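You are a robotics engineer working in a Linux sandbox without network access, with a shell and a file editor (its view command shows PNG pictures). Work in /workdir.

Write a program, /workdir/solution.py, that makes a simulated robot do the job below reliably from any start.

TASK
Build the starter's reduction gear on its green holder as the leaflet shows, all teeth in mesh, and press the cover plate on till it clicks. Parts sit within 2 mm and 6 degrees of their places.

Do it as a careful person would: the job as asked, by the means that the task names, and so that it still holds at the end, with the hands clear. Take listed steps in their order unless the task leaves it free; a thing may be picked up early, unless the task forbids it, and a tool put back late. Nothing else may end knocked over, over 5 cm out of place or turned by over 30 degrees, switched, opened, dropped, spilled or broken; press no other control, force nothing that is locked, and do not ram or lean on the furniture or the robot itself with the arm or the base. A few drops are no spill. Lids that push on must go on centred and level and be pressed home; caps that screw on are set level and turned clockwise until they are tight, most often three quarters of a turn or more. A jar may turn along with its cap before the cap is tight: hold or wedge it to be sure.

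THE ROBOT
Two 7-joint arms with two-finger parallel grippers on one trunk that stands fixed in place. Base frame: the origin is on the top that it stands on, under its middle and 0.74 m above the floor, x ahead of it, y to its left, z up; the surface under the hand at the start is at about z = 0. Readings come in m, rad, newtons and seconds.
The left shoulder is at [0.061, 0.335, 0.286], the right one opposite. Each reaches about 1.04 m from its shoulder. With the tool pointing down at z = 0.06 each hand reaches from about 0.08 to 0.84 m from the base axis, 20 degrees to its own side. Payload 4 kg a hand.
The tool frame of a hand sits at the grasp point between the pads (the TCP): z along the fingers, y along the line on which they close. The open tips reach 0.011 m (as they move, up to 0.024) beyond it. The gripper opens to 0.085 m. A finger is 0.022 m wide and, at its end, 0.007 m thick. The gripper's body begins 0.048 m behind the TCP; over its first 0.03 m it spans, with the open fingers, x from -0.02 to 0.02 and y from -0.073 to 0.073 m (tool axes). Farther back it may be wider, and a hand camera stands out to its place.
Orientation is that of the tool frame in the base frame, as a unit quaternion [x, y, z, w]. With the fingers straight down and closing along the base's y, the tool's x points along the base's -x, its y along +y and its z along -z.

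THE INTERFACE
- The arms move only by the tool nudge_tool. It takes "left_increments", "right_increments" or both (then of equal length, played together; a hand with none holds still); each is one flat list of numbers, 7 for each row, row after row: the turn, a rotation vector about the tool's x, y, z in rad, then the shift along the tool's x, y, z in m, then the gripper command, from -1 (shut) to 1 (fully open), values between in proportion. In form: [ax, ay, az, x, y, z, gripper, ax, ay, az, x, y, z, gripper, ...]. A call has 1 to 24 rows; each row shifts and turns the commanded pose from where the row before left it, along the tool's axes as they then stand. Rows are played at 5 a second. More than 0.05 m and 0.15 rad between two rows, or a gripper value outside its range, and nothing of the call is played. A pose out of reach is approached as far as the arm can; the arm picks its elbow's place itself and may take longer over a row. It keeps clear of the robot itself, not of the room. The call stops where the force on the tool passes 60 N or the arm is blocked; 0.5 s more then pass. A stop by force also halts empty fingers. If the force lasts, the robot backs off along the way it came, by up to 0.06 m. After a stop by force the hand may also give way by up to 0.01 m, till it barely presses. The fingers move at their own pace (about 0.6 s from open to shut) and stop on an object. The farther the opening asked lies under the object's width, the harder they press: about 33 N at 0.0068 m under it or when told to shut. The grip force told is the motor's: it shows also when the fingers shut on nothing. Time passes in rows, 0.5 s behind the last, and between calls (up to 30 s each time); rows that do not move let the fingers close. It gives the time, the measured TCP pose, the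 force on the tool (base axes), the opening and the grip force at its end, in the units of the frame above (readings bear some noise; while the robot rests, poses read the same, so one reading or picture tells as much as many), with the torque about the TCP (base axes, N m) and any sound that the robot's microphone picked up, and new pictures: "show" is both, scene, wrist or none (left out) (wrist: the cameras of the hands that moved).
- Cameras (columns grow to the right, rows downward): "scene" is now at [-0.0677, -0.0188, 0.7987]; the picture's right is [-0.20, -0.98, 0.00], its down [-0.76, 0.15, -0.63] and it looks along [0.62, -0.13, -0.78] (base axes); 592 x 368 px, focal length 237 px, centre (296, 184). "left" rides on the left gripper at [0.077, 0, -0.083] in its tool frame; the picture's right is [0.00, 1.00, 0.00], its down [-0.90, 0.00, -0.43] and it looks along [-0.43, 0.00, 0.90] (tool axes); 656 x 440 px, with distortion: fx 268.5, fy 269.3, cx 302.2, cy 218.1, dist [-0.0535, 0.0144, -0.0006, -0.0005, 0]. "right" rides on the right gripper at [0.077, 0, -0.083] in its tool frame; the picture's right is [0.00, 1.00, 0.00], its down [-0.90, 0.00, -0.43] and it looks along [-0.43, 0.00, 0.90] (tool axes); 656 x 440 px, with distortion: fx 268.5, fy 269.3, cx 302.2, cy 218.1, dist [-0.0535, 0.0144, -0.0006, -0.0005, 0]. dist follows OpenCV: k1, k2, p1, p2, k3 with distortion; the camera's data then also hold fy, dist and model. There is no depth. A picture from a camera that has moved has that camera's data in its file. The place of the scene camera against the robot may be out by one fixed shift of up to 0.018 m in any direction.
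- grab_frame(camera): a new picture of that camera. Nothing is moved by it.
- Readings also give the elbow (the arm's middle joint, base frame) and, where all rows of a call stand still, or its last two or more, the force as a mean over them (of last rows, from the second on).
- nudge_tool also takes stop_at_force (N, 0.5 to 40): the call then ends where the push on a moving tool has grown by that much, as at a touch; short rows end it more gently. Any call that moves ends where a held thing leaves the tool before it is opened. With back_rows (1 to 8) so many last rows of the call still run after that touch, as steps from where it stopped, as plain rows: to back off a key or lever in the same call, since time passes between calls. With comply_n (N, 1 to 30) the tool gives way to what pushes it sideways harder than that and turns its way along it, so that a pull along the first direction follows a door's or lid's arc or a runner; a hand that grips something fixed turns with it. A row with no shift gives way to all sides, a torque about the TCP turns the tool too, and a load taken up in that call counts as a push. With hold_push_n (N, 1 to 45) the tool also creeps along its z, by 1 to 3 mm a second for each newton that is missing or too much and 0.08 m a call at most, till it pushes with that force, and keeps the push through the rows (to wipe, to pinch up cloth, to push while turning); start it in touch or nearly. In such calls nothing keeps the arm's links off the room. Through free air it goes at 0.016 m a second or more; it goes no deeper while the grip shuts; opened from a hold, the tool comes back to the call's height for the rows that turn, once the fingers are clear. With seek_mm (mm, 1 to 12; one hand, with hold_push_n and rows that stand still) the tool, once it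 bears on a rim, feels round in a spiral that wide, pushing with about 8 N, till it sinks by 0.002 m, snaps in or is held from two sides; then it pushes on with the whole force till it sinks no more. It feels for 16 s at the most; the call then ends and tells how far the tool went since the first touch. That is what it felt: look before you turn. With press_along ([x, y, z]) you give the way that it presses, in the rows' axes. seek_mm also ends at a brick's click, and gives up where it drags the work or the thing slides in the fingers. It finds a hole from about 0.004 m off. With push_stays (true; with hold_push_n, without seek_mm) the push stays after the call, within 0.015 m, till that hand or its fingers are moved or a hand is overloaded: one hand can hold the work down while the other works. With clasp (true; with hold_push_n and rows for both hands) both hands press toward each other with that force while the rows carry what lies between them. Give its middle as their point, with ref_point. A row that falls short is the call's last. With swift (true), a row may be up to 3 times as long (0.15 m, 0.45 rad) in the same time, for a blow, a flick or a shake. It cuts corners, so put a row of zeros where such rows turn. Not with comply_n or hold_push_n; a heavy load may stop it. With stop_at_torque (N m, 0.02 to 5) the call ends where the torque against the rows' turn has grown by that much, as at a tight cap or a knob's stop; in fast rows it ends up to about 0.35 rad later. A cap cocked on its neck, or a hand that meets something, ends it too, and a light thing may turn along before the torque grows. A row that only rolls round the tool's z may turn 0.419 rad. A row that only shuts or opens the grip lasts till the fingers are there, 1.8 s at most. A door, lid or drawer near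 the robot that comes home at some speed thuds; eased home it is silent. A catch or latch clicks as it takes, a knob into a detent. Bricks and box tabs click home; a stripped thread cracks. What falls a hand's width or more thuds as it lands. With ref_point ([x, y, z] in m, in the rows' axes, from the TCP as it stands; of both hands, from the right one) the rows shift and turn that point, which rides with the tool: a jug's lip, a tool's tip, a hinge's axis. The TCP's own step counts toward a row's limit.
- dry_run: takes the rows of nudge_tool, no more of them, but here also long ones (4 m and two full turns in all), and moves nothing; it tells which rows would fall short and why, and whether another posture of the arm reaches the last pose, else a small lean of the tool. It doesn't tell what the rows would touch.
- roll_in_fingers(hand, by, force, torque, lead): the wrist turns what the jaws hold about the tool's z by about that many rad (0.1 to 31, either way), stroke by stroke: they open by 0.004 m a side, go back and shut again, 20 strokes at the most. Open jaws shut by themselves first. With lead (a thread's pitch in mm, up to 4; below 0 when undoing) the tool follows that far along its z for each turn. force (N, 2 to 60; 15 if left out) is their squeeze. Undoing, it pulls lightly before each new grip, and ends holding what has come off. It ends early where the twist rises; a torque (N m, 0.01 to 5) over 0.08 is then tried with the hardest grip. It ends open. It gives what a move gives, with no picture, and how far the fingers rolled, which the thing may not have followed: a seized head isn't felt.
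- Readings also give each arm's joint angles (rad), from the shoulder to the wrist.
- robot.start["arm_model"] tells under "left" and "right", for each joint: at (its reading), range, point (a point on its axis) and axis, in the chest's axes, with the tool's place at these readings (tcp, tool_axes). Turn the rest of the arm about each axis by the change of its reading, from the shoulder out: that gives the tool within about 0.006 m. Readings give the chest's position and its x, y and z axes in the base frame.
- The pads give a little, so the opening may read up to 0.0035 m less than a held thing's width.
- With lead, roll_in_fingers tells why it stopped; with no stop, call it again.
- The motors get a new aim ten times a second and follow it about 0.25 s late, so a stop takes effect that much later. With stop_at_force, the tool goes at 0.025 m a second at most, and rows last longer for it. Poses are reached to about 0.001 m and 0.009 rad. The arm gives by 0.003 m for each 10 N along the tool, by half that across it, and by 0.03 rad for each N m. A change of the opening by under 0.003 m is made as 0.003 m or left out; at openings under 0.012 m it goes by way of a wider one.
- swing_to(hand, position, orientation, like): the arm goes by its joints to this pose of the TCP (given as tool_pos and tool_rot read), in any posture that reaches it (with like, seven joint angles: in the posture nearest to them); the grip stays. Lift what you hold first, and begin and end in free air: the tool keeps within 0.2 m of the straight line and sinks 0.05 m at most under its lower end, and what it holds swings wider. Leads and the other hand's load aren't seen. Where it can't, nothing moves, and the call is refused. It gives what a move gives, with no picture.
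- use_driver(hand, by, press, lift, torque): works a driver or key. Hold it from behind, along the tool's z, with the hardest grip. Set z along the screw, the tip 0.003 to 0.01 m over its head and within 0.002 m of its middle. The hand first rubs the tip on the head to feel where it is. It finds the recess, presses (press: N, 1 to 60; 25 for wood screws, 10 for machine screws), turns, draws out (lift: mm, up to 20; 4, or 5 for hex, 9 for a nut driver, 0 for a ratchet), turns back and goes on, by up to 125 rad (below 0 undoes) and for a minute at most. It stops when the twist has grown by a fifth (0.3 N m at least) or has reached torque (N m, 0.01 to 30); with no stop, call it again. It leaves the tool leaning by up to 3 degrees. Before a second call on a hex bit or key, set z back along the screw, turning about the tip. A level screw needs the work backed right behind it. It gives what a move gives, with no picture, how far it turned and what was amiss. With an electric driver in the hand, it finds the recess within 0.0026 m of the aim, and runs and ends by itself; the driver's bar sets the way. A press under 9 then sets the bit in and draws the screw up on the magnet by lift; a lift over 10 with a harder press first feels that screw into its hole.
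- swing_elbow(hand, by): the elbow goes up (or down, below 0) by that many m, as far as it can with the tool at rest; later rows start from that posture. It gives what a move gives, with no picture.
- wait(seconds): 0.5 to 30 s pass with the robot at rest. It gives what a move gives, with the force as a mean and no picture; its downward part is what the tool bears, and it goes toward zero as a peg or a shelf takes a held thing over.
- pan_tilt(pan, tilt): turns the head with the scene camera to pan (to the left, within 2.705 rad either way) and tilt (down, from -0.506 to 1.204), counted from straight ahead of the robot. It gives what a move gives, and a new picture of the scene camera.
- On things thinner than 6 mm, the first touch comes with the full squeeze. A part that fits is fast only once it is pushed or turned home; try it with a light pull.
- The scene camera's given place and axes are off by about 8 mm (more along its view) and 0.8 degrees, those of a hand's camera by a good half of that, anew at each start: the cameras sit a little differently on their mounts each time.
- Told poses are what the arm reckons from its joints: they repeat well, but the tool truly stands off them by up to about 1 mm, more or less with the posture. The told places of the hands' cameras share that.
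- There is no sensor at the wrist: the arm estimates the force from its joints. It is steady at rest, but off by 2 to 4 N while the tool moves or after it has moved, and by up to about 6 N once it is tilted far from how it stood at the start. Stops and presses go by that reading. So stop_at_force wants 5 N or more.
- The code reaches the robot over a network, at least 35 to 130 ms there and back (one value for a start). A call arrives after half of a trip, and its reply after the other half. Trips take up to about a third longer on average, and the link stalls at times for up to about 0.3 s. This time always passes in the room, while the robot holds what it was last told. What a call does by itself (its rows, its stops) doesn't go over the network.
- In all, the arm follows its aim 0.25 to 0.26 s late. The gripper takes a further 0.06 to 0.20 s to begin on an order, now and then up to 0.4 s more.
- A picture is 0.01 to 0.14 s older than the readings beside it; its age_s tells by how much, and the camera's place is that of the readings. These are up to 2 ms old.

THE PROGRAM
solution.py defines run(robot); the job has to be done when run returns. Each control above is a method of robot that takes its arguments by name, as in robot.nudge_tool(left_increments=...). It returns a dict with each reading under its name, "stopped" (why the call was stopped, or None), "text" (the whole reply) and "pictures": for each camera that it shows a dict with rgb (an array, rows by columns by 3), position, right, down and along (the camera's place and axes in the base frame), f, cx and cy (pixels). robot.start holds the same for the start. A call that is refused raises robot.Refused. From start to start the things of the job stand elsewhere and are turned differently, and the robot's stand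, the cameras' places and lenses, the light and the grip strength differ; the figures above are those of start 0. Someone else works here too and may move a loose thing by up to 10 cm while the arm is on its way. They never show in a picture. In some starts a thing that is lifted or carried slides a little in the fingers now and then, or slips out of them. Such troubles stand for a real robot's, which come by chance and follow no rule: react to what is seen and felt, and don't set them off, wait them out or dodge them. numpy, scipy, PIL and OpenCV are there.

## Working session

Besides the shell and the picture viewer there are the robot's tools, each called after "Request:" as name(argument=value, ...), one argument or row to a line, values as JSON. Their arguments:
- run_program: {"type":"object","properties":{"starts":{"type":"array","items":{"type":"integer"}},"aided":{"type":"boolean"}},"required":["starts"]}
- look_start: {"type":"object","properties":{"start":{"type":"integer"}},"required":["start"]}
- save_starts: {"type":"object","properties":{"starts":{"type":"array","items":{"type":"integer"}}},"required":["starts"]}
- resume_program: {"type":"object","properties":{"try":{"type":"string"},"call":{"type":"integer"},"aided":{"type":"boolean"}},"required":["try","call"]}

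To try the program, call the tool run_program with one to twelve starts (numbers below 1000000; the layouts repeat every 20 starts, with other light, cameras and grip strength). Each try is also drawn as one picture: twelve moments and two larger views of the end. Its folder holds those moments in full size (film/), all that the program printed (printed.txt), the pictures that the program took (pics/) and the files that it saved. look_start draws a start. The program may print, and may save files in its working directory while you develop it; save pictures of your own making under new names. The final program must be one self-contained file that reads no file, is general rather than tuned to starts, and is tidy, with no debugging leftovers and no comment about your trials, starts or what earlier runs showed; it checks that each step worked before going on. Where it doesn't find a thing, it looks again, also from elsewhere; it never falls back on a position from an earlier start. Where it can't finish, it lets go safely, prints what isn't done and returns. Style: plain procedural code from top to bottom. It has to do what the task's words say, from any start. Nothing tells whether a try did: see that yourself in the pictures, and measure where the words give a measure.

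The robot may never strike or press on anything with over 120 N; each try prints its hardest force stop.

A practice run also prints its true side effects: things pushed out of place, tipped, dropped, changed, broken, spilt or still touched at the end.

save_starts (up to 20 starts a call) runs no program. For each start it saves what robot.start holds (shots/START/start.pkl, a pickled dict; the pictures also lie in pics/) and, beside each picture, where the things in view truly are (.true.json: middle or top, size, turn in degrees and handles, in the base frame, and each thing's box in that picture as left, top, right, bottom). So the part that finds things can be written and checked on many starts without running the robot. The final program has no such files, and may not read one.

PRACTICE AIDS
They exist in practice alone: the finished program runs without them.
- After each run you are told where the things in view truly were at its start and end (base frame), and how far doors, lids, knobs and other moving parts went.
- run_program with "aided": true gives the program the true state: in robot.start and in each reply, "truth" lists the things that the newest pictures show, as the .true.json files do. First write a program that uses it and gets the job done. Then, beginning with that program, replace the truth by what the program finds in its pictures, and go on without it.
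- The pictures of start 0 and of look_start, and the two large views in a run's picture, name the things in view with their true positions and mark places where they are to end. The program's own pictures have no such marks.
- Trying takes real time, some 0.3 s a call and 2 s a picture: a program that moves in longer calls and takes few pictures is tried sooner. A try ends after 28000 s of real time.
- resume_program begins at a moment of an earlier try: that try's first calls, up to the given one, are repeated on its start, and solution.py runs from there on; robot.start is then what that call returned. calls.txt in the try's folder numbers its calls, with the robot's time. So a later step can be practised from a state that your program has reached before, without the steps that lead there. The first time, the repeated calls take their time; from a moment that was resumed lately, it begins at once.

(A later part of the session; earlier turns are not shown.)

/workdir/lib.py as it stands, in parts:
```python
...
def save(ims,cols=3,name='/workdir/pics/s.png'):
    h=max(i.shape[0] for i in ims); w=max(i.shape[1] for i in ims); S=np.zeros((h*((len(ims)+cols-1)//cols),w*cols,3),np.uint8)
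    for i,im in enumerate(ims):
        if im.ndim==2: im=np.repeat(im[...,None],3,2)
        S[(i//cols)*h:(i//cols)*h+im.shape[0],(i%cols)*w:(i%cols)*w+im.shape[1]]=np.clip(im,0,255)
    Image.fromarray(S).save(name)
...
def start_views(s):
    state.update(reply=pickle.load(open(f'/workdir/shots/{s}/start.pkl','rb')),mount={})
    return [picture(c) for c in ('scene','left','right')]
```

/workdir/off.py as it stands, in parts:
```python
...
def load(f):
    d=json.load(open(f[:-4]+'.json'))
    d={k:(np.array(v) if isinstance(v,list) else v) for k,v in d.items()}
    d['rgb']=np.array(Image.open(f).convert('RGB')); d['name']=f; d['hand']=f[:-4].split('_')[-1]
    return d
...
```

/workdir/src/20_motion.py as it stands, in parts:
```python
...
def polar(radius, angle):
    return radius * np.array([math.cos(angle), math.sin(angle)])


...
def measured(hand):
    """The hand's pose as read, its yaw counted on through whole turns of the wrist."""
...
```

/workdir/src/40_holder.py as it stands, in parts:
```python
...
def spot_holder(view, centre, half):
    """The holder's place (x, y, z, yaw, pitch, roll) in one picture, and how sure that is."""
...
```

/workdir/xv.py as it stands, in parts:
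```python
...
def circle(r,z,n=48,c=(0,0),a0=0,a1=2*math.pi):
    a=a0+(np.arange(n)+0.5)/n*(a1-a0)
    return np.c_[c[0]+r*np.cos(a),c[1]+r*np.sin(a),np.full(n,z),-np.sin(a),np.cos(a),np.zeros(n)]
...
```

```bash
cd /workdir && cat src/30_vision.py src/40_holder.py lib.py
```

```text
# ---------------------------------------------------------------- pictures

def picture(camera):
    """The newest picture of a camera, with the place from which it was taken."""
    view = dict(state['reply']['pictures'][camera], camera=camera)
    u, _, v = np.linalg.svd(np.stack([view['right'], view['down'], view['along']], axis=1))
    view['told'] = u @ v
    view['tones'] = cv2.GaussianBlur(16 * np.sqrt(view['rgb'].astype(np.float32) + 8), (0, 0), 0.6)
    if camera == 'scene':
        view.update(eye=np.array(view['position']) * 1000, axes=view['told'], fy=view['f'], dist=np.zeros(5),
                    clear=np.ones(view['rgb'].shape[:2], np.uint8))
        return view
    view.update(tool=measured(camera), width=opening(camera))
    return masked(mounted(view, state['mount'].get(camera)))


def mounted(view, mount):
    """The view with the camera's mount (a shift from the grasp point and a small turn) applied."""
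    if mount is None:
        mount = np.r_[(np.array(view['position']) * 1000 - view['tool'][:3]) @ view['told'], 0, 0, 0]
    return dict(view, mount=mount, eye=view['tool'][:3] + view['told'] @ mount[:3],
                axes=view['told'] @ Rotation.from_rotvec(mount[3:]).as_matrix())


def project(view, points):
    q = (points - view['eye']) @ view['axes']
    depth = np.maximum(q[..., 2], 0.45 * np.linalg.norm(q, axis=-1))
    x, y = q[..., 0] / depth, q[..., 1] / depth
    k1, k2, p1, p2, k3 = view['dist']
    r2 = x * x + y * y
    scale = 1 + r2 * (k1 + r2 * (k2 + r2 * k3))
    return np.stack([view['cx'] + view['f'] * (x * scale + 2 * p1 * x * y + p2 * (r2 + 2 * x * x)),
                     view['cy'] + view['fy'] * (y * scale + p1 * (r2 + 2 * y * y) + 2 * p2 * x * y)], axis=-1)


def in_base(outline, tool):
    turn = axes_of(tool)
    return np.c_[outline[:, :3] @ turn.T + tool[:3], outline[:, 3:] @ turn.T]


def masked(view):
    """Marks the pixels that the hand's own fingers leave clear."""
    tip, half = tip_reach(view['width']), view['width'] / 2
    blocks = [[(x, side * y, z) for x in (-wide, wide) for y, z in corners] for side in (-1, 1) for wide, corners in (
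        (11.5, [(half, tip + 0.5), (half + 8, tip + 0.5), (half, tip - 38), (half + 13, tip - 38)]),
        (20, [(half, tip - 39), (half + 28, tip - 39), (73, -70), (8, -70)]))]
    blocks.append([(x, y, z) for x in (-25, 25) for y in (-38, 38) for z in (-48, -75)])
    clear = np.ones(view['rgb'].shape[:2], np.uint8)
    for block in blocks:
        pixels = project(view, np.array(block) @ axes_of(view['tool']).T + view['tool'][:3])
        cv2.fillConvexPoly(clear, cv2.convexHull(np.round(pixels).astype(np.int32)), 0)
    return dict(view, clear=clear)


def sample(image, pixels, how=cv2.INTER_LINEAR):
    pixels = np.asarray(pixels, np.float32)
    if pixels.ndim == 2:
        return sample(image, pixels[None], how)[0]
    return cv2.remap(image, pixels[..., 0], pixels[..., 1], how)


def find_edges(view, outline, reach):
    """For each point of the outline: the nearby edge in the picture, its normal, and how distinct it is."""
    pixels = project(view, outline[:, :3])
    along = project(view, outline[:, :3] + 0.1 * outline[:, 3:]) - pixels
    along /= np.linalg.norm(along, axis=1, keepdims=True) + 1e-9
    normal = along[:, ::-1] * [1, -1]
    steps = np.arange(-reach - 0.75, reach + 0.8, 0.25)
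    across = pixels[:, None] + steps[:, None] * normal[:, None]
    profile = sum(sample(view['tones'], across + shift * along[:, None], cv2.INTER_CUBIC) for shift in (-0.8, 0, 0.8))
    slope = np.linalg.norm(profile[:, 4:] - profile[:, :-4], axis=2) / 3
    steps = steps[3:-3]
    peaks = (slope[:, 1:-1] >= slope[:, 2:]) & (slope[:, 1:-1] > slope[:, :-2])
    best = np.argmax(peaks * slope[:, 1:-1] * np.exp(-(steps / reach) ** 2), axis=1)
    each = np.arange(len(best))
    a, b, c = (slope[each, best + k] for k in range(3))
    offset = steps[best] + 0.25 * np.clip(0.5 * (a - c) / np.minimum(a - 2 * b + c, -1e-6), -1, 1)
    seen = sample(view['clear'], across[:, [0, -1]], cv2.INTER_NEAREST).min(axis=1) > 0
    return pixels + offset[:, None] * normal, normal, seen * peaks[each, best] * np.clip(b / 12, 0, 1), seen


def fit(scene, guess, spread, reaches=(3, 2, 1.5, 1.5)):
    """Adjusts the numbers till the outlines of scene(numbers), pairs of view and outline, lie on edges.

    The spread says how far each number may be from its guess. Gives the numbers, and the share of
    the outlines in sight that found its edges.
    """
    guess, spread = np.array(guess, float), np.array(spread, float)
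    shift = np.zeros(len(guess))

    def misses(shift):
        pairs = scene(guess + shift * spread)
        return np.concatenate([weight * np.sum((project(view, outline[:, :3]) - pixels) * normal, axis=1)
                               for (view, outline), (pixels, normal, weight, _) in zip(pairs, found)] + [0.3 * shift])

    for reach in reaches:
        found = [find_edges(view, outline, reach) for view, outline in scene(guess + shift * spread)]
        shift = least_squares(misses, shift, loss='cauchy', f_scale=0.25 * reach, diff_step=1e-3, max_nfev=6).x
    weights = np.concatenate([edges[2] for edges in found])
    in_sight = sum(edges[3].sum() for edges in found)
    agreed = np.sum(weights * np.exp(-(misses(shift)[:len(weights)] / np.maximum(weights, 0.01)) ** 2))
    return guess + shift * spread, agreed / max(in_sight, 0.3 * len(weights))


def overhead(view, centre, half, z, cell):
    """The level z of the picture as seen from above (x along the rows), and how well each cell is seen."""
    steps = np.arange(-half, half + cell / 2, cell)
    x, y = np.meshgrid(centre[0] + steps, centre[1] + steps, indexing='ij')
    points = np.stack([x, y, np.full_like(x, z)], axis=-1)
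    pixels = project(view, points)
    steep = (view['eye'][2] - z) / np.linalg.norm(points - view['eye'], axis=-1)
    ahead = (points - view['eye']) @ view['axes'][:, 2] > 0.5 * np.linalg.norm(points - view['eye'], axis=-1)
    seen = sample(cv2.erode(view['clear'], np.ones((7, 7), np.uint8), borderValue=0), pixels, cv2.INTER_NEAREST)
    return sample(view['tones'], pixels), (seen * ahead * np.maximum(steep - 0.55, 0)).astype(np.float32), points


def grain(image):
    """Edges as vectors that turn twice as fast as the edge does, of length 1 where it is distinct."""
    gx, gy = (cv2.Sobel(image, cv2.CV_32F, *order, scale=0.125) for order in ((0, 1), (1, 0)))
    xx, yy, xy = (gx * gx).sum(axis=2), (gy * gy).sum(axis=2), (gx * gy).sum(axis=2)
    return np.stack([xx - yy, 2 * xy], axis=-1) / (xx + yy + 25)[..., None]


def stencil(outline, cell):
    half = math.ceil(np.abs(outline[:, :2]).max() / cell) + 2
    kernel = np.zeros((2 * half + 1, 2 * half + 1, 2), np.float32)
    where = np.round(outline[:, :2] / cell).astype(int) + half
    tx, ty = outline[:, 3], outline[:, 4]
    np.add.at(kernel, (where[:, 0], where[:, 1]), np.c_[ty * ty - tx * tx, -2 * tx * ty] / len(outline))
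    return kernel


def match(views, outline, yaws, centre, half, cell):
    """How well a level outline fits at each cell round the centre, with the best of the yaws there."""
    total = weights = 0
    for view in views:
        image, weight, points = overhead(view, centre, half, outline[0, 2], cell)
        total, weights = total + grain(image) * weight[..., None], weights + weight
    field = total / np.maximum(weights, 0.05)[..., None]
    scores = []
    for yaw in yaws:
        kernel = stencil(placed(outline, [0, 0, 0, yaw]), cell)
        scores.append(sum(cv2.filter2D(field[..., k], -1, kernel[..., k], borderType=cv2.BORDER_CONSTANT)
                          for k in range(2)))
    return np.max(scores, axis=0), np.array(yaws)[np.argmax(scores, axis=0)], points


def best_cells(score, apart, least, count):
    top = score >= cv2.dilate(score, np.ones((2 * apart + 1, 2 * apart + 1), np.uint8))
    cells = np.argwhere(top & (score > least))
    return [tuple(cell) for cell in cells[np.argsort(-score[tuple(cells.T)])[:count]]]


# ---------------------------------------------------------------- the holder and the cameras' mounts

def spot_holder(view, centre, half):
    """The holder's place (x, y, z, yaw, pitch, roll) in one picture, and how sure that is."""
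    image, weight, points = overhead(view, centre, half, 30, 4)
    green = (image[..., 1] - image[..., 0] > 0.06 * image[..., 1]) & (image[..., 1] > image[..., 2]) & (weight > 0)
    amount = cv2.GaussianBlur(green.astype(np.float32), (0, 0), 9)
    if amount.max() < 0.45:
        return None, 0.0
    near = points[np.unravel_index(np.argmax(amount), amount.shape)]
    score, _, points = match([view], np.vstack([arc(30, 62, 90), arc(17, 62, 50)]), [0], near, 90, 1.5)
    near = points[np.unravel_index(np.argmax(score), score.shape)]
    score, yaw, points = match([view], oblong(-50, 75, 60, 6, 60, 2), np.arange(0, TURN, 0.04), near, 120, 1.5)
    score[np.linalg.norm(points[..., :2] - near[:2], axis=-1) > 5] = -1
    cell = np.unravel_index(np.argmax(score), score.shape)
    return fit(lambda place: [(view, placed(HOLDER, place))], [*points[cell][:2], 0, yaw[cell], 0, 0],
               [5, 5, 5, 0.05, 0.01, 0.01], (5, 3, 2, 1.5))


def calibrate(hand, views):
    """Finds how the hand's camera sits, from pictures of the holder and of the hand's own fingers."""
    spotted = [(view, *spot_holder(view, state['holder'], 120)) for view in views]
    spotted = [(view, project(view, placed(HOLDER, place)[:, :3])) for view, place, sure in spotted if sure > 0.5]
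    if len(spotted) < 4:
        return False
    guess = np.r_[np.mean([view['mount'] for view, _ in spotted], axis=0), state['holder'][:4]]
    spread = np.array([6, 6, 6, 0.012, 0.012, 0.012, 30, 30, 2, 0.1])

    def misses(shift):
        numbers = guess + shift * spread
        points = placed(HOLDER, numbers[6:])[:, :3]
        return np.concatenate([0.2 * (project(mounted(view, numbers[:6]), points) - pixels).ravel()
                               for view, pixels in spotted] + [shift])

    def scene(numbers, fingers):
        pairs, outline = [], placed(HOLDER, numbers[6:])
        for view, _ in spotted:
            view = mounted(view, numbers[:6])
            pairs.append((view, outline))
            if fingers:
                pairs.append((dict(view, clear=np.ones_like(view['clear'])), in_base(FINGERS, view['tool'])))
        return pairs

    numbers = guess + least_squares(misses, np.zeros(10), loss='soft_l1').x * spread
    numbers, _ = fit(lambda numbers: scene(numbers, False), numbers, spread * [1, 1, 1, 1, 1, 1, 1, 1, 0.01, 1])
    numbers, sure = fit(lambda numbers: scene(numbers, True), numbers, spread, (4, 3, 2, 1.5))
    if sure < 0.5:
        return False
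    state['mount'][hand], state['holder seen by'][hand] = numbers[:6], numbers[6:]
    return True


import glob,json,pickle,sys,time
for _f in sorted(glob.glob('/workdir/src/[0-9]*.py')): exec(compile(open(_f).read(),_f,'exec'))
from PIL import Image
np.set_printoptions(suppress=True,precision=2,linewidth=170)
def save(ims,cols=3,name='/workdir/pics/s.png'):
    h=max(i.shape[0] for i in ims); w=max(i.shape[1] for i in ims); S=np.zeros((h*((len(ims)+cols-1)//cols),w*cols,3),np.uint8)
    for i,im in enumerate(ims):
        if im.ndim==2: im=np.repeat(im[...,None],3,2)
        S[(i//cols)*h:(i//cols)*h+im.shape[0],(i%cols)*w:(i%cols)*w+im.shape[1]]=np.clip(im,0,255)
    Image.fromarray(S).save(name)
def overlay(v,E,n=300,col=(255,0,0),margin=8,text=''):
    uv=project(v,E[:,:3]); c=(uv.max(0)+uv.min(0))/2
    half=(uv.max(0)-uv.min(0)).max()/2+margin; z=n/(2*half)
    im=cv2.warpAffine(v['rgb'],np.array([[z,0,(half-c[0])*z],[0,z,(half-c[1])*z]]),(n,n),flags=cv2.INTER_CUBIC)
    im=(255*(im/255.)**0.75).astype(np.uint8)
    if col:
        for q in (uv+half-c)*z: cv2.circle(im,(int(q[0]*16),int(q[1]*16)),14,col,-1,cv2.LINE_AA,4)
    cv2.putText(im,text,(2,12),0,0.4,(255,255,0),1)
    return im
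def start_views(s):
    state.update(reply=pickle.load(open(f'/workdir/shots/{s}/start.pkl','rb')),mount={})
    return [picture(c) for c in ('scene','left','right')]
```

```bash
cd /workdir; cat xv.py; cat tab.py; cat off.py; cat cs.py
```

```text
from scipy.optimize import least_squares
CAL={'right':np.array([-3.81,2.15,-4.34,5.4,5.8,9.0])/1000,'left':np.array([6.44,-2.47,1.73,0.9,-6.9,-0.9])/1000}
def pic(h):
    v=dict(S['r']['pictures'][h]); v['hand']=h; v['q']=reading(h,AIM[h][3]); return v
def campose(v,cal=None):
    R=np.stack([v['right'],v['down'],v['along']],1); U,_,Vt=np.linalg.svd(R); R=U@Vt
    cal=CAL[v['hand']] if cal is None else cal
    return v['position']+R@cal[:3],R@Rot.from_rotvec(cal[3:6]).as_matrix()
def proj(v,P,cal=None):
    p,R=campose(v,cal); q=(np.asarray(P)-p)@R
    x,y=q[...,0]/q[...,2],q[...,1]/q[...,2]
    k1,k2,p1,p2,k3=v['dist']
    r2=x*x+y*y; s=1+r2*(k1+r2*(k2+r2*k3))
    return np.stack([v['cx']+v['f']*(x*s+2*p1*x*y+p2*(r2+2*x*x)), v['cy']+v['fy']*(y*s+p1*(r2+2*y*y)+2*p2*x*y)],-1)
def circle(r,z,n=48,c=(0,0),a0=0,a1=2*math.pi):
    a=a0+(np.arange(n)+0.5)/n*(a1-a0)
    return np.c_[c[0]+r*np.cos(a),c[1]+r*np.sin(a),np.full(n,z),-np.sin(a),np.cos(a),np.zeros(n)]
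def line(a,b,n=8):
    a,b=np.array(a,float),np.array(b,float); s=((np.arange(n)+0.5)/n)[:,None]
    return np.c_[a+s*(b-a),np.tile((b-a)/np.linalg.norm(b-a),(n,1))]
def put(E,x,y,yaw,z=0):
    R=Rot.from_euler('z',yaw).as_matrix()
    return np.c_[E[:,:3]@R.T+[x,y,z],E[:,3:]@R.T]
def seek(v,uv,nrm,reach):
    if 'img' not in v: v['img']=cv2.GaussianBlur(np.sqrt(v['rgb'].astype(np.float32)+8)*16,(0,0),0.6)
    s=np.arange(-reach-0.5,reach+0.51,0.25); tan=np.c_[-nrm[:,1],nrm[:,0]]
    pr=0
    for t in (-0.8,0,0.8):
        q=(uv[:,None]+t*tan[:,None]+s[None,:,None]*nrm[:,None]).astype(np.float32)
        pr=pr+cv2.remap(v['img'],q[...,0],q[...,1],cv2.INTER_CUBIC,borderMode=cv2.BORDER_REPLICATE)/3
    g=np.linalg.norm(pr[:,4:]-pr[:,:-4],axis=2); s=s[2:-2]
    pk=(g[:,1:-1]>=g[:,2:])&(g[:,1:-1]>g[:,:-2])
    k=np.argmax(pk*g[:,1:-1]*np.exp(-0.5*(s[1:-1]/(0.7*reach))**2),1)+1; i=np.arange(len(k))
    a,b,c=g[i,k-1],g[i,k],g[i,k+1]
    off=s[k]+0.25*np.clip(0.5*(a-c)/np.minimum(a-2*b+c,-1e-6),-1,1)
    H,W=v['rgb'].shape[:2]
    ok=pk[i,k-1]&(uv[:,0]>3)&(uv[:,0]<W-4)&(uv[:,1]>3)&(uv[:,1]<H-4)
    return off,ok*np.clip(b/12,0,1)
def fit(V,f,x,reaches=(4,3,2,1.5,1.5),prior=None,tag='fit'):
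    x=np.array(x,float); x0=x.copy()
    for reach in reaches:
        obs=[]; E=f(x)
        for v in V:
            uv=proj(v,E[:,:3]); t=proj(v,E[:,:3]+1e-4*E[:,3:6])-uv; t/=np.linalg.norm(t,axis=1)[:,None]
            n=np.c_[t[:,1],-t[:,0]]; off,w=seek(v,uv,n,reach); obs.append((uv+off[:,None]*n,n,w))
        def res(x):
            E=f(x)
            r=[w*np.sum((proj(v,E[:,:3])-q)*n,1) for v,(q,n,w) in zip(V,obs)]
            if prior is not None: r.append((x-x0)/prior*0.3)
            return np.concatenate(r)
        x=least_squares(res,x,loss='cauchy',f_scale=0.25*reach,x_scale=0.001,max_nfev=8).x
    r=res(x); w=np.concatenate([o[2] for o in obs]); r=r[:len(w)]
    S['score']=np.mean(w*np.exp(-2*r*r))
    if tag: print(tag,np.round(x*1000,2),'rms %.2f med %.2f good %.2f'%(np.sqrt(np.mean(r[w>0.5]**2)),np.median(abs(r[w>0.5])),np.mean(w>0.5)))
    return x
def mm(E): return E*[.001,.001,.001,1,1,1]
def rect(a,b,z,n=6,m=8): return np.vstack([line((a,-b*.9,z),(a,b*.9,z),m),line((a*.8,b,z),(-a*.8,b,z),n),line((-a,b*.9,z),(-a,-b*.9,z),m),line((-a*.8,-b,z),(a*.8,-b,z),n)])
def three(E,a=0): return np.vstack([put(E,0,0,a+k*2*math.pi/3) for k in range(3)])
M={}
M['case']=mm(np.vstack([three(np.vstack([circle(42.05,44,16,a0=0.33,a1=2.094-0.33),circle(35.4,44,16,a0=0.16,a1=2.094-0.16),line((47.3,-6.6,44),(47.3,6.6,44),5),line((51.05,-9,44),(51.05,9,44),6)]+[q for s in (-1,1) for q in (line((39.6,s*8.3,44),(46.3,s*8.3,44),3),line((42,s*12.14,44),(49,s*12.14,44),3),line((38.6,s*4.5,44),(38.6,s*7.5,44),2))]),math.pi),circle(14,22,24)]))
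M['bush']=mm(np.vstack([circle(5.5,11.3,24),circle(3.2,12,16)]))
M['planet']=mm(circle(5.6,12,32))
M['damper']=mm(rect(4,8,14))
M['ring']=mm(three(np.vstack([circle(35,14,20,a0=0.14,a1=2.094-0.14),line((36,3,14),(45,3,14),5),line((36,-3,14),(45,-3,14),5),line((46,-2,14),(46,2,14),3)])))
M['carrier']=mm(np.vstack([circle(26,66,60),circle(3.3,66,12),three(circle(2.5,80,10,(18.75,0)))]))
M['cover']=mm(np.vstack([circle(42,3,60),circle(8,13,24)]))
M['sun']=mm(circle(5.6,101,32))
def locate(V,name,x,y,yaw=0,z=0,**kw):
    return fit(V,lambda p:put(M[name],p[0],p[1],p[2],z),[x,y,yaw],prior=np.array([.01,.01,.3]),tag=name,**kw)
def harmonic(v,c,z,r0,r1,n):
    a=np.arange(360)*math.pi/180; r=np.linspace(r0,r1,6)[:,None]
    uv=proj(v,np.stack([c[0]+r*np.cos(a),c[1]+r*np.sin(a),z+0*r*a],-1)).astype(np.float32)
    g=cv2.remap(v['rgb'].astype(np.float32).mean(2),uv[...,0],uv[...,1],cv2.INTER_CUBIC).mean(0)
    s=np.sum(g*np.exp(1j*n*a))/180
    return np.angle(s)/n,abs(s)
H0=(0.357,-0.039)
def see_case(h,yaw):
    look(h,(*H0,0.092),0.135,yaw,ang=0.0,safe=0.19)
    return fit([pic(h)],lambda p:put(M['case'],*p),[*H0,0,0.048],tag='case')
def see(h,name,x,y,yaw,view,top):
    look(h,(x,y,top),0.22-top,view,ang=0.0,safe=0.19)
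    return locate([pic(h)],name,x,y,yaw)
def take(h,name,d,top,depth,width,yaw,spare=0.010,force_w=None):
    q=Q(d[0],d[1],top-depth+tip(width+spare/2),yaw)
    move(h,at(AIM[h],max(AIM[h][2],0.14)),at(q,0.14),dz(q,depth+0.008),w=width+spare,show='wrist')
    locate([pic(h)],name,*d[:3],reaches=(2,1.5,1.5))
    settle(h,dz(q,depth+0.008),0.0007,n=3)
    move(h,q,step=0.01)
    grip(h,max(0,width-0.008) if force_w is None else force_w,show='wrist')
    g=reading(h,q[3])
    off=frame(g).T@(np.array([d[0],d[1],top])-g[:3]); print('off',off*1000); off[1]=0
    move(h,dz(q,0.01),step=0.005,rest=0)
    move(h,at(q,0.17))
    return off
def insert(h,off,xy,ztop,yaw,depth,seek=3,push=8):
    t=Q(*xy,ztop,yaw); t[:3]-=frame(t)@off
    move(h,at(t,0.17),dz(t,0.003),show='wrist')
    settle(h,dz(t,0.003),0.0005,n=3)
    move(h,dz(t,-depth),step=0.002,stop_at_force=6)
    print('INS',np.round((reading(h,yaw)-t)*1000,1),S['r']['stopped'] is not None)
    if S['r']['stopped'] and seek and reading(h)[2]>t[2]-depth+0.002:
        move(h,hold_push_n=push,seek_mm=seek,rest=2)
        print('SEEK',np.round((reading(h,yaw)-t)*1000,1))
    return t
def leave(h,w):
    grip(h,w,show='wrist'); move(h,at(AIM[h],0.17),step=0.02)
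def onplane(v,uv,z):
    K=np.array([[v['f'],0,v['cx']],[0,v['fy'],v['cy']],[0,0,1]])
    n=cv2.undistortPoints(np.asarray(uv,float).reshape(-1,1,2),K,np.asarray(v['dist'])).reshape(-1,2)
    p,R=campose(v); d=np.c_[n,np.ones(len(n))]@R.T
    return p+d*((z-p[2])/d[:,2])[:,None]
import json,collections
for s in range(20):
    th={}
    for c in ['scene','left','right']:
        for t in json.load(open(f'shots/{s}/pics/000_{c}.true.json'))['things']:
            th[(t['name'],tuple(t['centre']))]=t
    print('---',s)
    for k in sorted(th):
        t=th[k]; print('  ',t['name'],t['centre'],t['size'],t['yaw'],t['tilt'],{a:b for a,b in t.items() if a not in('name','centre','size','yaw','tilt','box','foot_top_z')})
exec(open('/workdir/xb.py').read()); exec(open('/workdir/xv.py').read())
import json,glob
from PIL import Image
def load(f):
    d=json.load(open(f[:-4]+'.json'))
    d={k:(np.array(v) if isinstance(v,list) else v) for k,v in d.items()}
    d['rgb']=np.array(Image.open(f).convert('RGB')); d['name']=f; d['hand']=f[:-4].split('_')[-1]
    return d
def L(run,n): return load([f for f in glob.glob(f'/workdir/runs/{run:03d}*/pics/{n:03d}_*.png') if 'scene' not in f][0])
def overlay(v,E,n=400,col=(255,0,0),margin=8,cal=None):
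    uv=proj(v,E[:,:3],cal); c=(uv.max(0)+uv.min(0))/2
    half=(uv.max(0)-uv.min(0)).max()/2+margin; z=n/(2*half)
    im=cv2.warpAffine(v['rgb'],np.array([[z,0,(half-c[0])*z],[0,z,(half-c[1])*z]]),(n,n),flags=cv2.INTER_CUBIC)
    im=(255*(im/255.)**0.75).astype(np.uint8)
    for q in (uv+half-c)*z: cv2.circle(im,(int(q[0]*16),int(q[1]*16)),16,col,-1,cv2.LINE_AA,4)
    return im
def save(ims,cols=3,name='/workdir/pics/s.png'):
    h,w=ims[0].shape[:2]; S=np.zeros((h*((len(ims)+cols-1)//cols),w*cols,3),np.uint8)
    for i,im in enumerate(ims): S[(i//cols)*h:(i//cols+1)*h,(i%cols)*w:(i%cols+1)*w]=im
    Image.fromarray(S).save(name)
import sys,glob
from PIL import Image, ImageDraw
# usage: cs.py run cols zoom  n:x,y,half ...   (crops of pictures)
run,cols,size=sys.argv[1],int(sys.argv[2]),int(sys.argv[3])
fs=sorted(f for f in glob.glob(f'runs/{run}*/pics/*.png') if 'scene' not in f)
ims=[]
for a in sys.argv[4:]:
    n,c=a.split(':'); x,y,h=map(int,c.split(','))
    f=fs[int(n)] if n[0]=='-' else [g for g in fs if g.split('/')[-1].startswith(n)][0]
    im=Image.open(f).convert('RGB').crop((x-h,y-h,x+h,y+h)).resize((size,size),Image.BICUBIC).point(lambda v:int(255*(v/255)**0.8))
    ImageDraw.Draw(im).text((2,2),f.split('/')[-1][:-4],fill=(255,255,0)); ims.append(im)
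S=Image.new('RGB',(size*cols,size*((len(ims)+cols-1)//cols)))
for i,im in enumerate(ims): S.paste(im,(i%cols*size,i//cols*size))
S.save('pics/s.png')
```

View /workdir/start0/pics/000_scene.png

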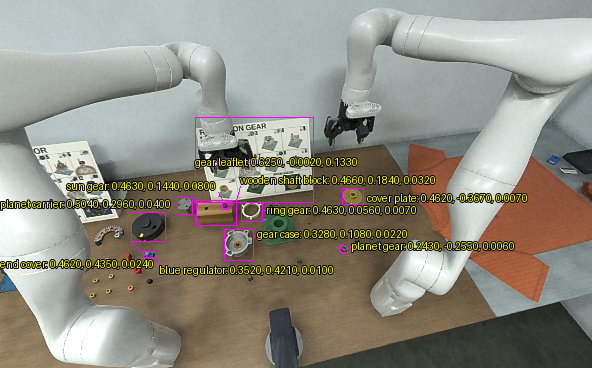

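```bash
cd /workdir && python tab.py | awk '/^--- 0$/,/^--- 2$/' | cut -c1-170; cat sheet.py; cat xb.py; ls runs
```

```text
--- 0
   blue regulator [0.352, 0.421, 0.01] [0.033, 0.014, 0.02] -102.0 0 {}
   cover plate [0.462, -0.367, 0.007] [0.084, 0.084, 0.013] -30.0 0 {}
   end cover [0.462, 0.435, 0.024] [0.104, 0.104, 0.047] -100.0 0 {}
   gear case [0.328, 0.108, 0.022] [0.098, 0.116, 0.044] -125.0 0 {}
   gear damper [0.26, -0.311, 0.007] [0.008, 0.016, 0.014] 170.0 0 {}
   gear leaflet [0.625, -0.002, 0.133] [0.42, 0.193, 0.265] -91.0 0 {}
   planet bush [0.322, -0.183, 0.006] [0.011, 0.011, 0.012] -165.0 0 {}
   planet bush [0.37, -0.158, 0.006] [0.011, 0.011, 0.012] -1.0 0 {}
   planet carrier [0.504, 0.296, 0.04] [0.052, 0.052, 0.08] 7.0 0 {}
   planet gear [0.243, -0.255, 0.006] [0.025, 0.024, 0.012] -161.0 0 {}
   planet gear [0.406, -0.19, 0.006] [0.025, 0.024, 0.012] 170.0 0 {}
   planet gear [0.467, -0.048, 0.006] [0.025, 0.024, 0.012] 75.0 0 {}
   ring gear [0.463, 0.056, 0.007] [0.082, 0.081, 0.014] -96.0 0 {}
   sun gear [0.463, 0.144, 0.08] [0.017, 0.017, 0.042] -95.0 0 {}
   wooden shaft block [0.466, 0.184, 0.032] [0.129, 0.059, 0.063] -95.0 0 {}
--- 1
   cover plate [0.409, -0.369, 0.007] [0.084, 0.084, 0.013] 88.0 0 {}
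   end cover [0.462, 0.435, 0.024] [0.104, 0.104, 0.047] -100.0 0 {}
   gear case [0.18, 0.183, 0.022] [0.098, 0.116, 0.044] 150.0 0 {}
   gear damper [0.339, 0.166, 0.007] [0.008, 0.016, 0.014] 83.0 0 {}
   gear damper [0.477, -0.059, 0.007] [0.008, 0.016, 0.014] -94.0 0 {}
   gear leaflet [0.619, -0.023, 0.133] [0.42, 0.193, 0.265] -94.0 0 {}
   planet bush [0.289, -0.289, 0.006] [0.011, 0.011, 0.012] 58.0 0 {}
   planet bush [0.309, 0.092, 0.006] [0.011, 0.011, 0.012] 163.0 0 {}
   planet bush [0.455, -0.231, 0.006] [0.011, 0.011, 0.012] 30.0 0 {}
   planet carrier [0.212, -0.004, 0.04] [0.052, 0.052, 0.08] 59.0 0 {}
   planet gear [0.227, -0.251, 0.006] [0.025, 0.024, 0.012] 38.0 0 {}
   planet gear [0.311, -0.202, 0.006] [0.025, 0.024, 0.012] -24.0 0 {}
   planet gear [0.356, -0.137, 0.006] [0.025, 0.024, 0.012] 19.0 0 {}
   ring gear [0.321, 0.269, 0.007] [0.082, 0.081, 0.014] -98.0 0 {}
   sun gear [0.462, 0.161, 0.08] [0.017, 0.017, 0.042] -91.0 0 {}
   wooden shaft block [0.462, 0.2, 0.032] [0.129, 0.059, 0.063] -91.0 0 {}
--- 2
import sys,glob
from PIL import Image, ImageDraw
def sheet(fs,out,cols=4,scale=0.75,crop=None):
    ims=[Image.open(f).convert('RGB') for f in fs]
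    if crop: ims=[i.crop(crop) for i in ims]
    w,h=int(ims[0].width*scale),int(ims[0].height*scale)
    S=Image.new('RGB',(w*cols,h*((len(fs)+cols-1)//cols)))
    for i,(im,f) in enumerate(zip(ims,fs)):
        im=im.resize((w,h),Image.LANCZOS); ImageDraw.Draw(im).text((2,2),f.split('/')[-1][:-4],fill=(255,255,0))
        S.paste(im,((i%cols)*w,(i//cols)*h))
    S.save(out)
if __name__=='__main__':
    sheet(sorted(glob.glob(sys.argv[1]))[int(sys.argv[3]):int(sys.argv[4])],sys.argv[2],int(sys.argv[5]),float(sys.argv[6]))
import numpy as np, cv2, math, pickle
from scipy.spatial.transform import Rotation as Rot
np.set_printoptions(suppress=True,precision=4,linewidth=170)
S={}; AIM={}; GRIP={}
CAM=np.array([0.077,0,-0.083])
FLIP=np.diag([-1.,1,-1])
def frame(q):
    return (Rot.from_rotvec([q[4],q[5],0])*Rot.from_euler('z',q[3])).as_matrix()@FLIP
def reading(h,near=0.0):
    r=S['r']; R=Rot.from_quat(r[h+'_tool_rot']).as_matrix()@FLIP
    ax=np.cross([0,0,1],R[:,2]); n=np.linalg.norm(ax); lean=ax*(math.atan2(n,R[2,2])/n if n>1e-9 else 1)
    Z=Rot.from_rotvec(-lean).as_matrix()@R; y=math.atan2(Z[1,0],Z[0,0])
    y+=2*math.pi*round((near-y)/2/math.pi)
    return np.r_[r[h+'_tool_pos'],y,lean[:2]]
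def tip(w): return 0.011+math.sqrt(0.0575**2-(0.037-(0.085-w)/2)**2)-0.044
def begin(robot,yaws=None,grips=None):
    S['robot']=robot; S['r']=robot.start
    for h in ('left','right'):
        AIM[h]=reading(h,(yaws or {}).get(h,0)); GRIP[h]=(grips or {}).get(h,robot.start[h+'_width'])
def Q(x,y,z,yaw,lx=0,ly=0): return np.array([x,y,z,yaw,lx,ly],float)
def rows_to(a,b,g,step,turn=0.14):
    n=max(1,math.ceil(max(np.linalg.norm(b[:3]-a[:3])/step,(abs(b[3]-a[3])+np.linalg.norm(b[4:]-a[4:]))/turn)))
    rows=[]
    for i in range(n):
        u,v=a+(b-a)*i/n,a+(b-a)*(i+1)/n; R=frame(u)
        rows.append(list(Rot.from_matrix(R.T@frame(v)).as_rotvec())+list(R.T@(v[:3]-u[:3]))+[g])
    return rows
def move(h,*way,w=None,step=0.045,rest=1,tag='',**kw):
    if w is not None: GRIP[h]=w
    g=float(np.clip(GRIP[h]/0.0425-1,-1,1)); a=AIM[h]; rows=[]
    for b in way: rows+=rows_to(a,b,g,step); a=b
    rows+=[[0]*6+[g]]*rest
    for i in range(0,len(rows),24):
        k=dict(kw)
        if i+24<len(rows): k.pop('show',None)
        r=S['r']=S['robot'].nudge_tool(**{h+'_increments':[float(x) for row in rows[i:i+24] for x in row]},**k)
        if r['stopped']: break
    q=reading(h,a[3]); e=q-a
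    AIM[h]=a if np.abs(e[:3]).max()<0.0025 and np.abs(e[3:]).max()<0.02 and not r['stopped'] else q
    if way and not r['stopped'] and not kw.get('stop_at_force') and AIM[h] is a: AIM[h]=a+0.3*e
    print(tag or 'mv',h[0],np.round(q[:3]*1000,1),np.round(q[3:],3),'e',np.round(e[:3]*1000,1),'F',r[h+'_ft_force'],'T',r[h+'_torque'],'w',r[h+'_width'],r[h+'_finger_force'],r['stopped'] or '',[(k,v) for k,v in r.items() if 'sound' in k or 'heard' in k or 'micro' in k] or '')
    if kw.get('hold_push_n') or r['stopped']: print('   TEXT',[l for l in r['text'].split('\n') if not l.startswith(('left_','right_','chest','head','time'))])
    return r
def dz(q,d): return q+np.array([0,0,d,0,0,0])
def at(q,z): q=q.copy(); q[2]=z; return q
def grip(h,w,**kw): return move(h,w=w,rest=2,tag='grip',**kw)
def settle(h,q,tol=0.0003,n=6,off=np.zeros(3)):
    for i in range(n):
        m=reading(h,q[3]); e=(q[:3]+frame(q)@off)-(m[:3]+frame(m)@off)
        if np.hypot(e[0],e[1])<tol: break
        b=q.copy(); b[:2]+=e[:2]*0.3
        move(h,dz(b,0.002),b,rest=1,tag='  trim')
    return e
def look(h,t,d,yaw,ang=0.15,safe=0.16,lean=(0,0),**kw):
    R=frame(Q(0,0,0,yaw,*lean)); p=np.array(t)-R@(np.array([-math.sin(ang),0,math.cos(ang)])*d+CAM)
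    q=Q(*p,yaw,*lean)
    return move(h,at(AIM[h],max(AIM[h][2],safe)),at(q,max(q[2],safe)),q,show='wrist',tag='look',**kw)
def pol(c,r,a): return np.array([c[0]+r*math.cos(a),c[1]+r*math.sin(a)])
002_start1
003_start0
004_start0
005_start0
006_start0
007_start0
008_start0
009_start0
010_start0
011_start0
012_start0
013_start0
014_start0
015_start0
016_start0
017_start0
018_start0
019_start0
```

```bash
cd /workdir && cat > lay.py <<'E'
import json,numpy as np,cv2,math,pickle
from lib import *
def things(s):
    th={}
    for c in ['scene','left','right']:
        for t in json.load(open(f'shots/{s}/pics/000_{c}.true.json'))['things']:
            th[(t['name'],tuple(t['centre']))]=t
    return list(th.values())
if __name__=='__main__':
    ims=[]
    col={'planet bush':(255,200,0),'planet gear':(255,255,255),'gear damper':(255,0,0),'gear case':(0,255,255),'ring gear':(255,0,255),'cover plate':(255,140,0),'planet carrier':(0,255,0)}
    for s in range(20):
        im=np.full((200,260,3),50,np.uint8); P=lambda x,y:(int(130-y/4.5),int(180-x/4.5))
        for t in things(s):
            c=np.array(t['centre'])*1000; sz=np.array(t['size'])*1000; a=math.radians(t['yaw'])
            pts=np.array([P(*(c[:2]+polar(i*sz[0]/2,a)+polar(j*sz[1]/2,a+math.pi/2))) for i,j in((1,1),(1,-1),(-1,-1),(-1,1))])
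            cv2.polylines(im,[pts],True,col.get(t['name'],(140,140,140)),1)
        v=start_views(s); pl,sure=spot_holder(v[0],(320,0),300)
        cv2.circle(im,P(*pl[:2]),13,(0,160,0),1)
        for h in HANDS:
            cv2.circle(im,P(*SHOULDER[h]),10,(90,90,255),1); cv2.drawMarker(im,P(*measured(h)[:2]),(90,90,255),0,6)
        cv2.putText(im,str(s),(2,12),0,0.45,(255,255,0)); im[0]=im[:,0]=0; ims.append(im)
    save(ims,5)
E
python lay.py
```

```text
(no output)
```

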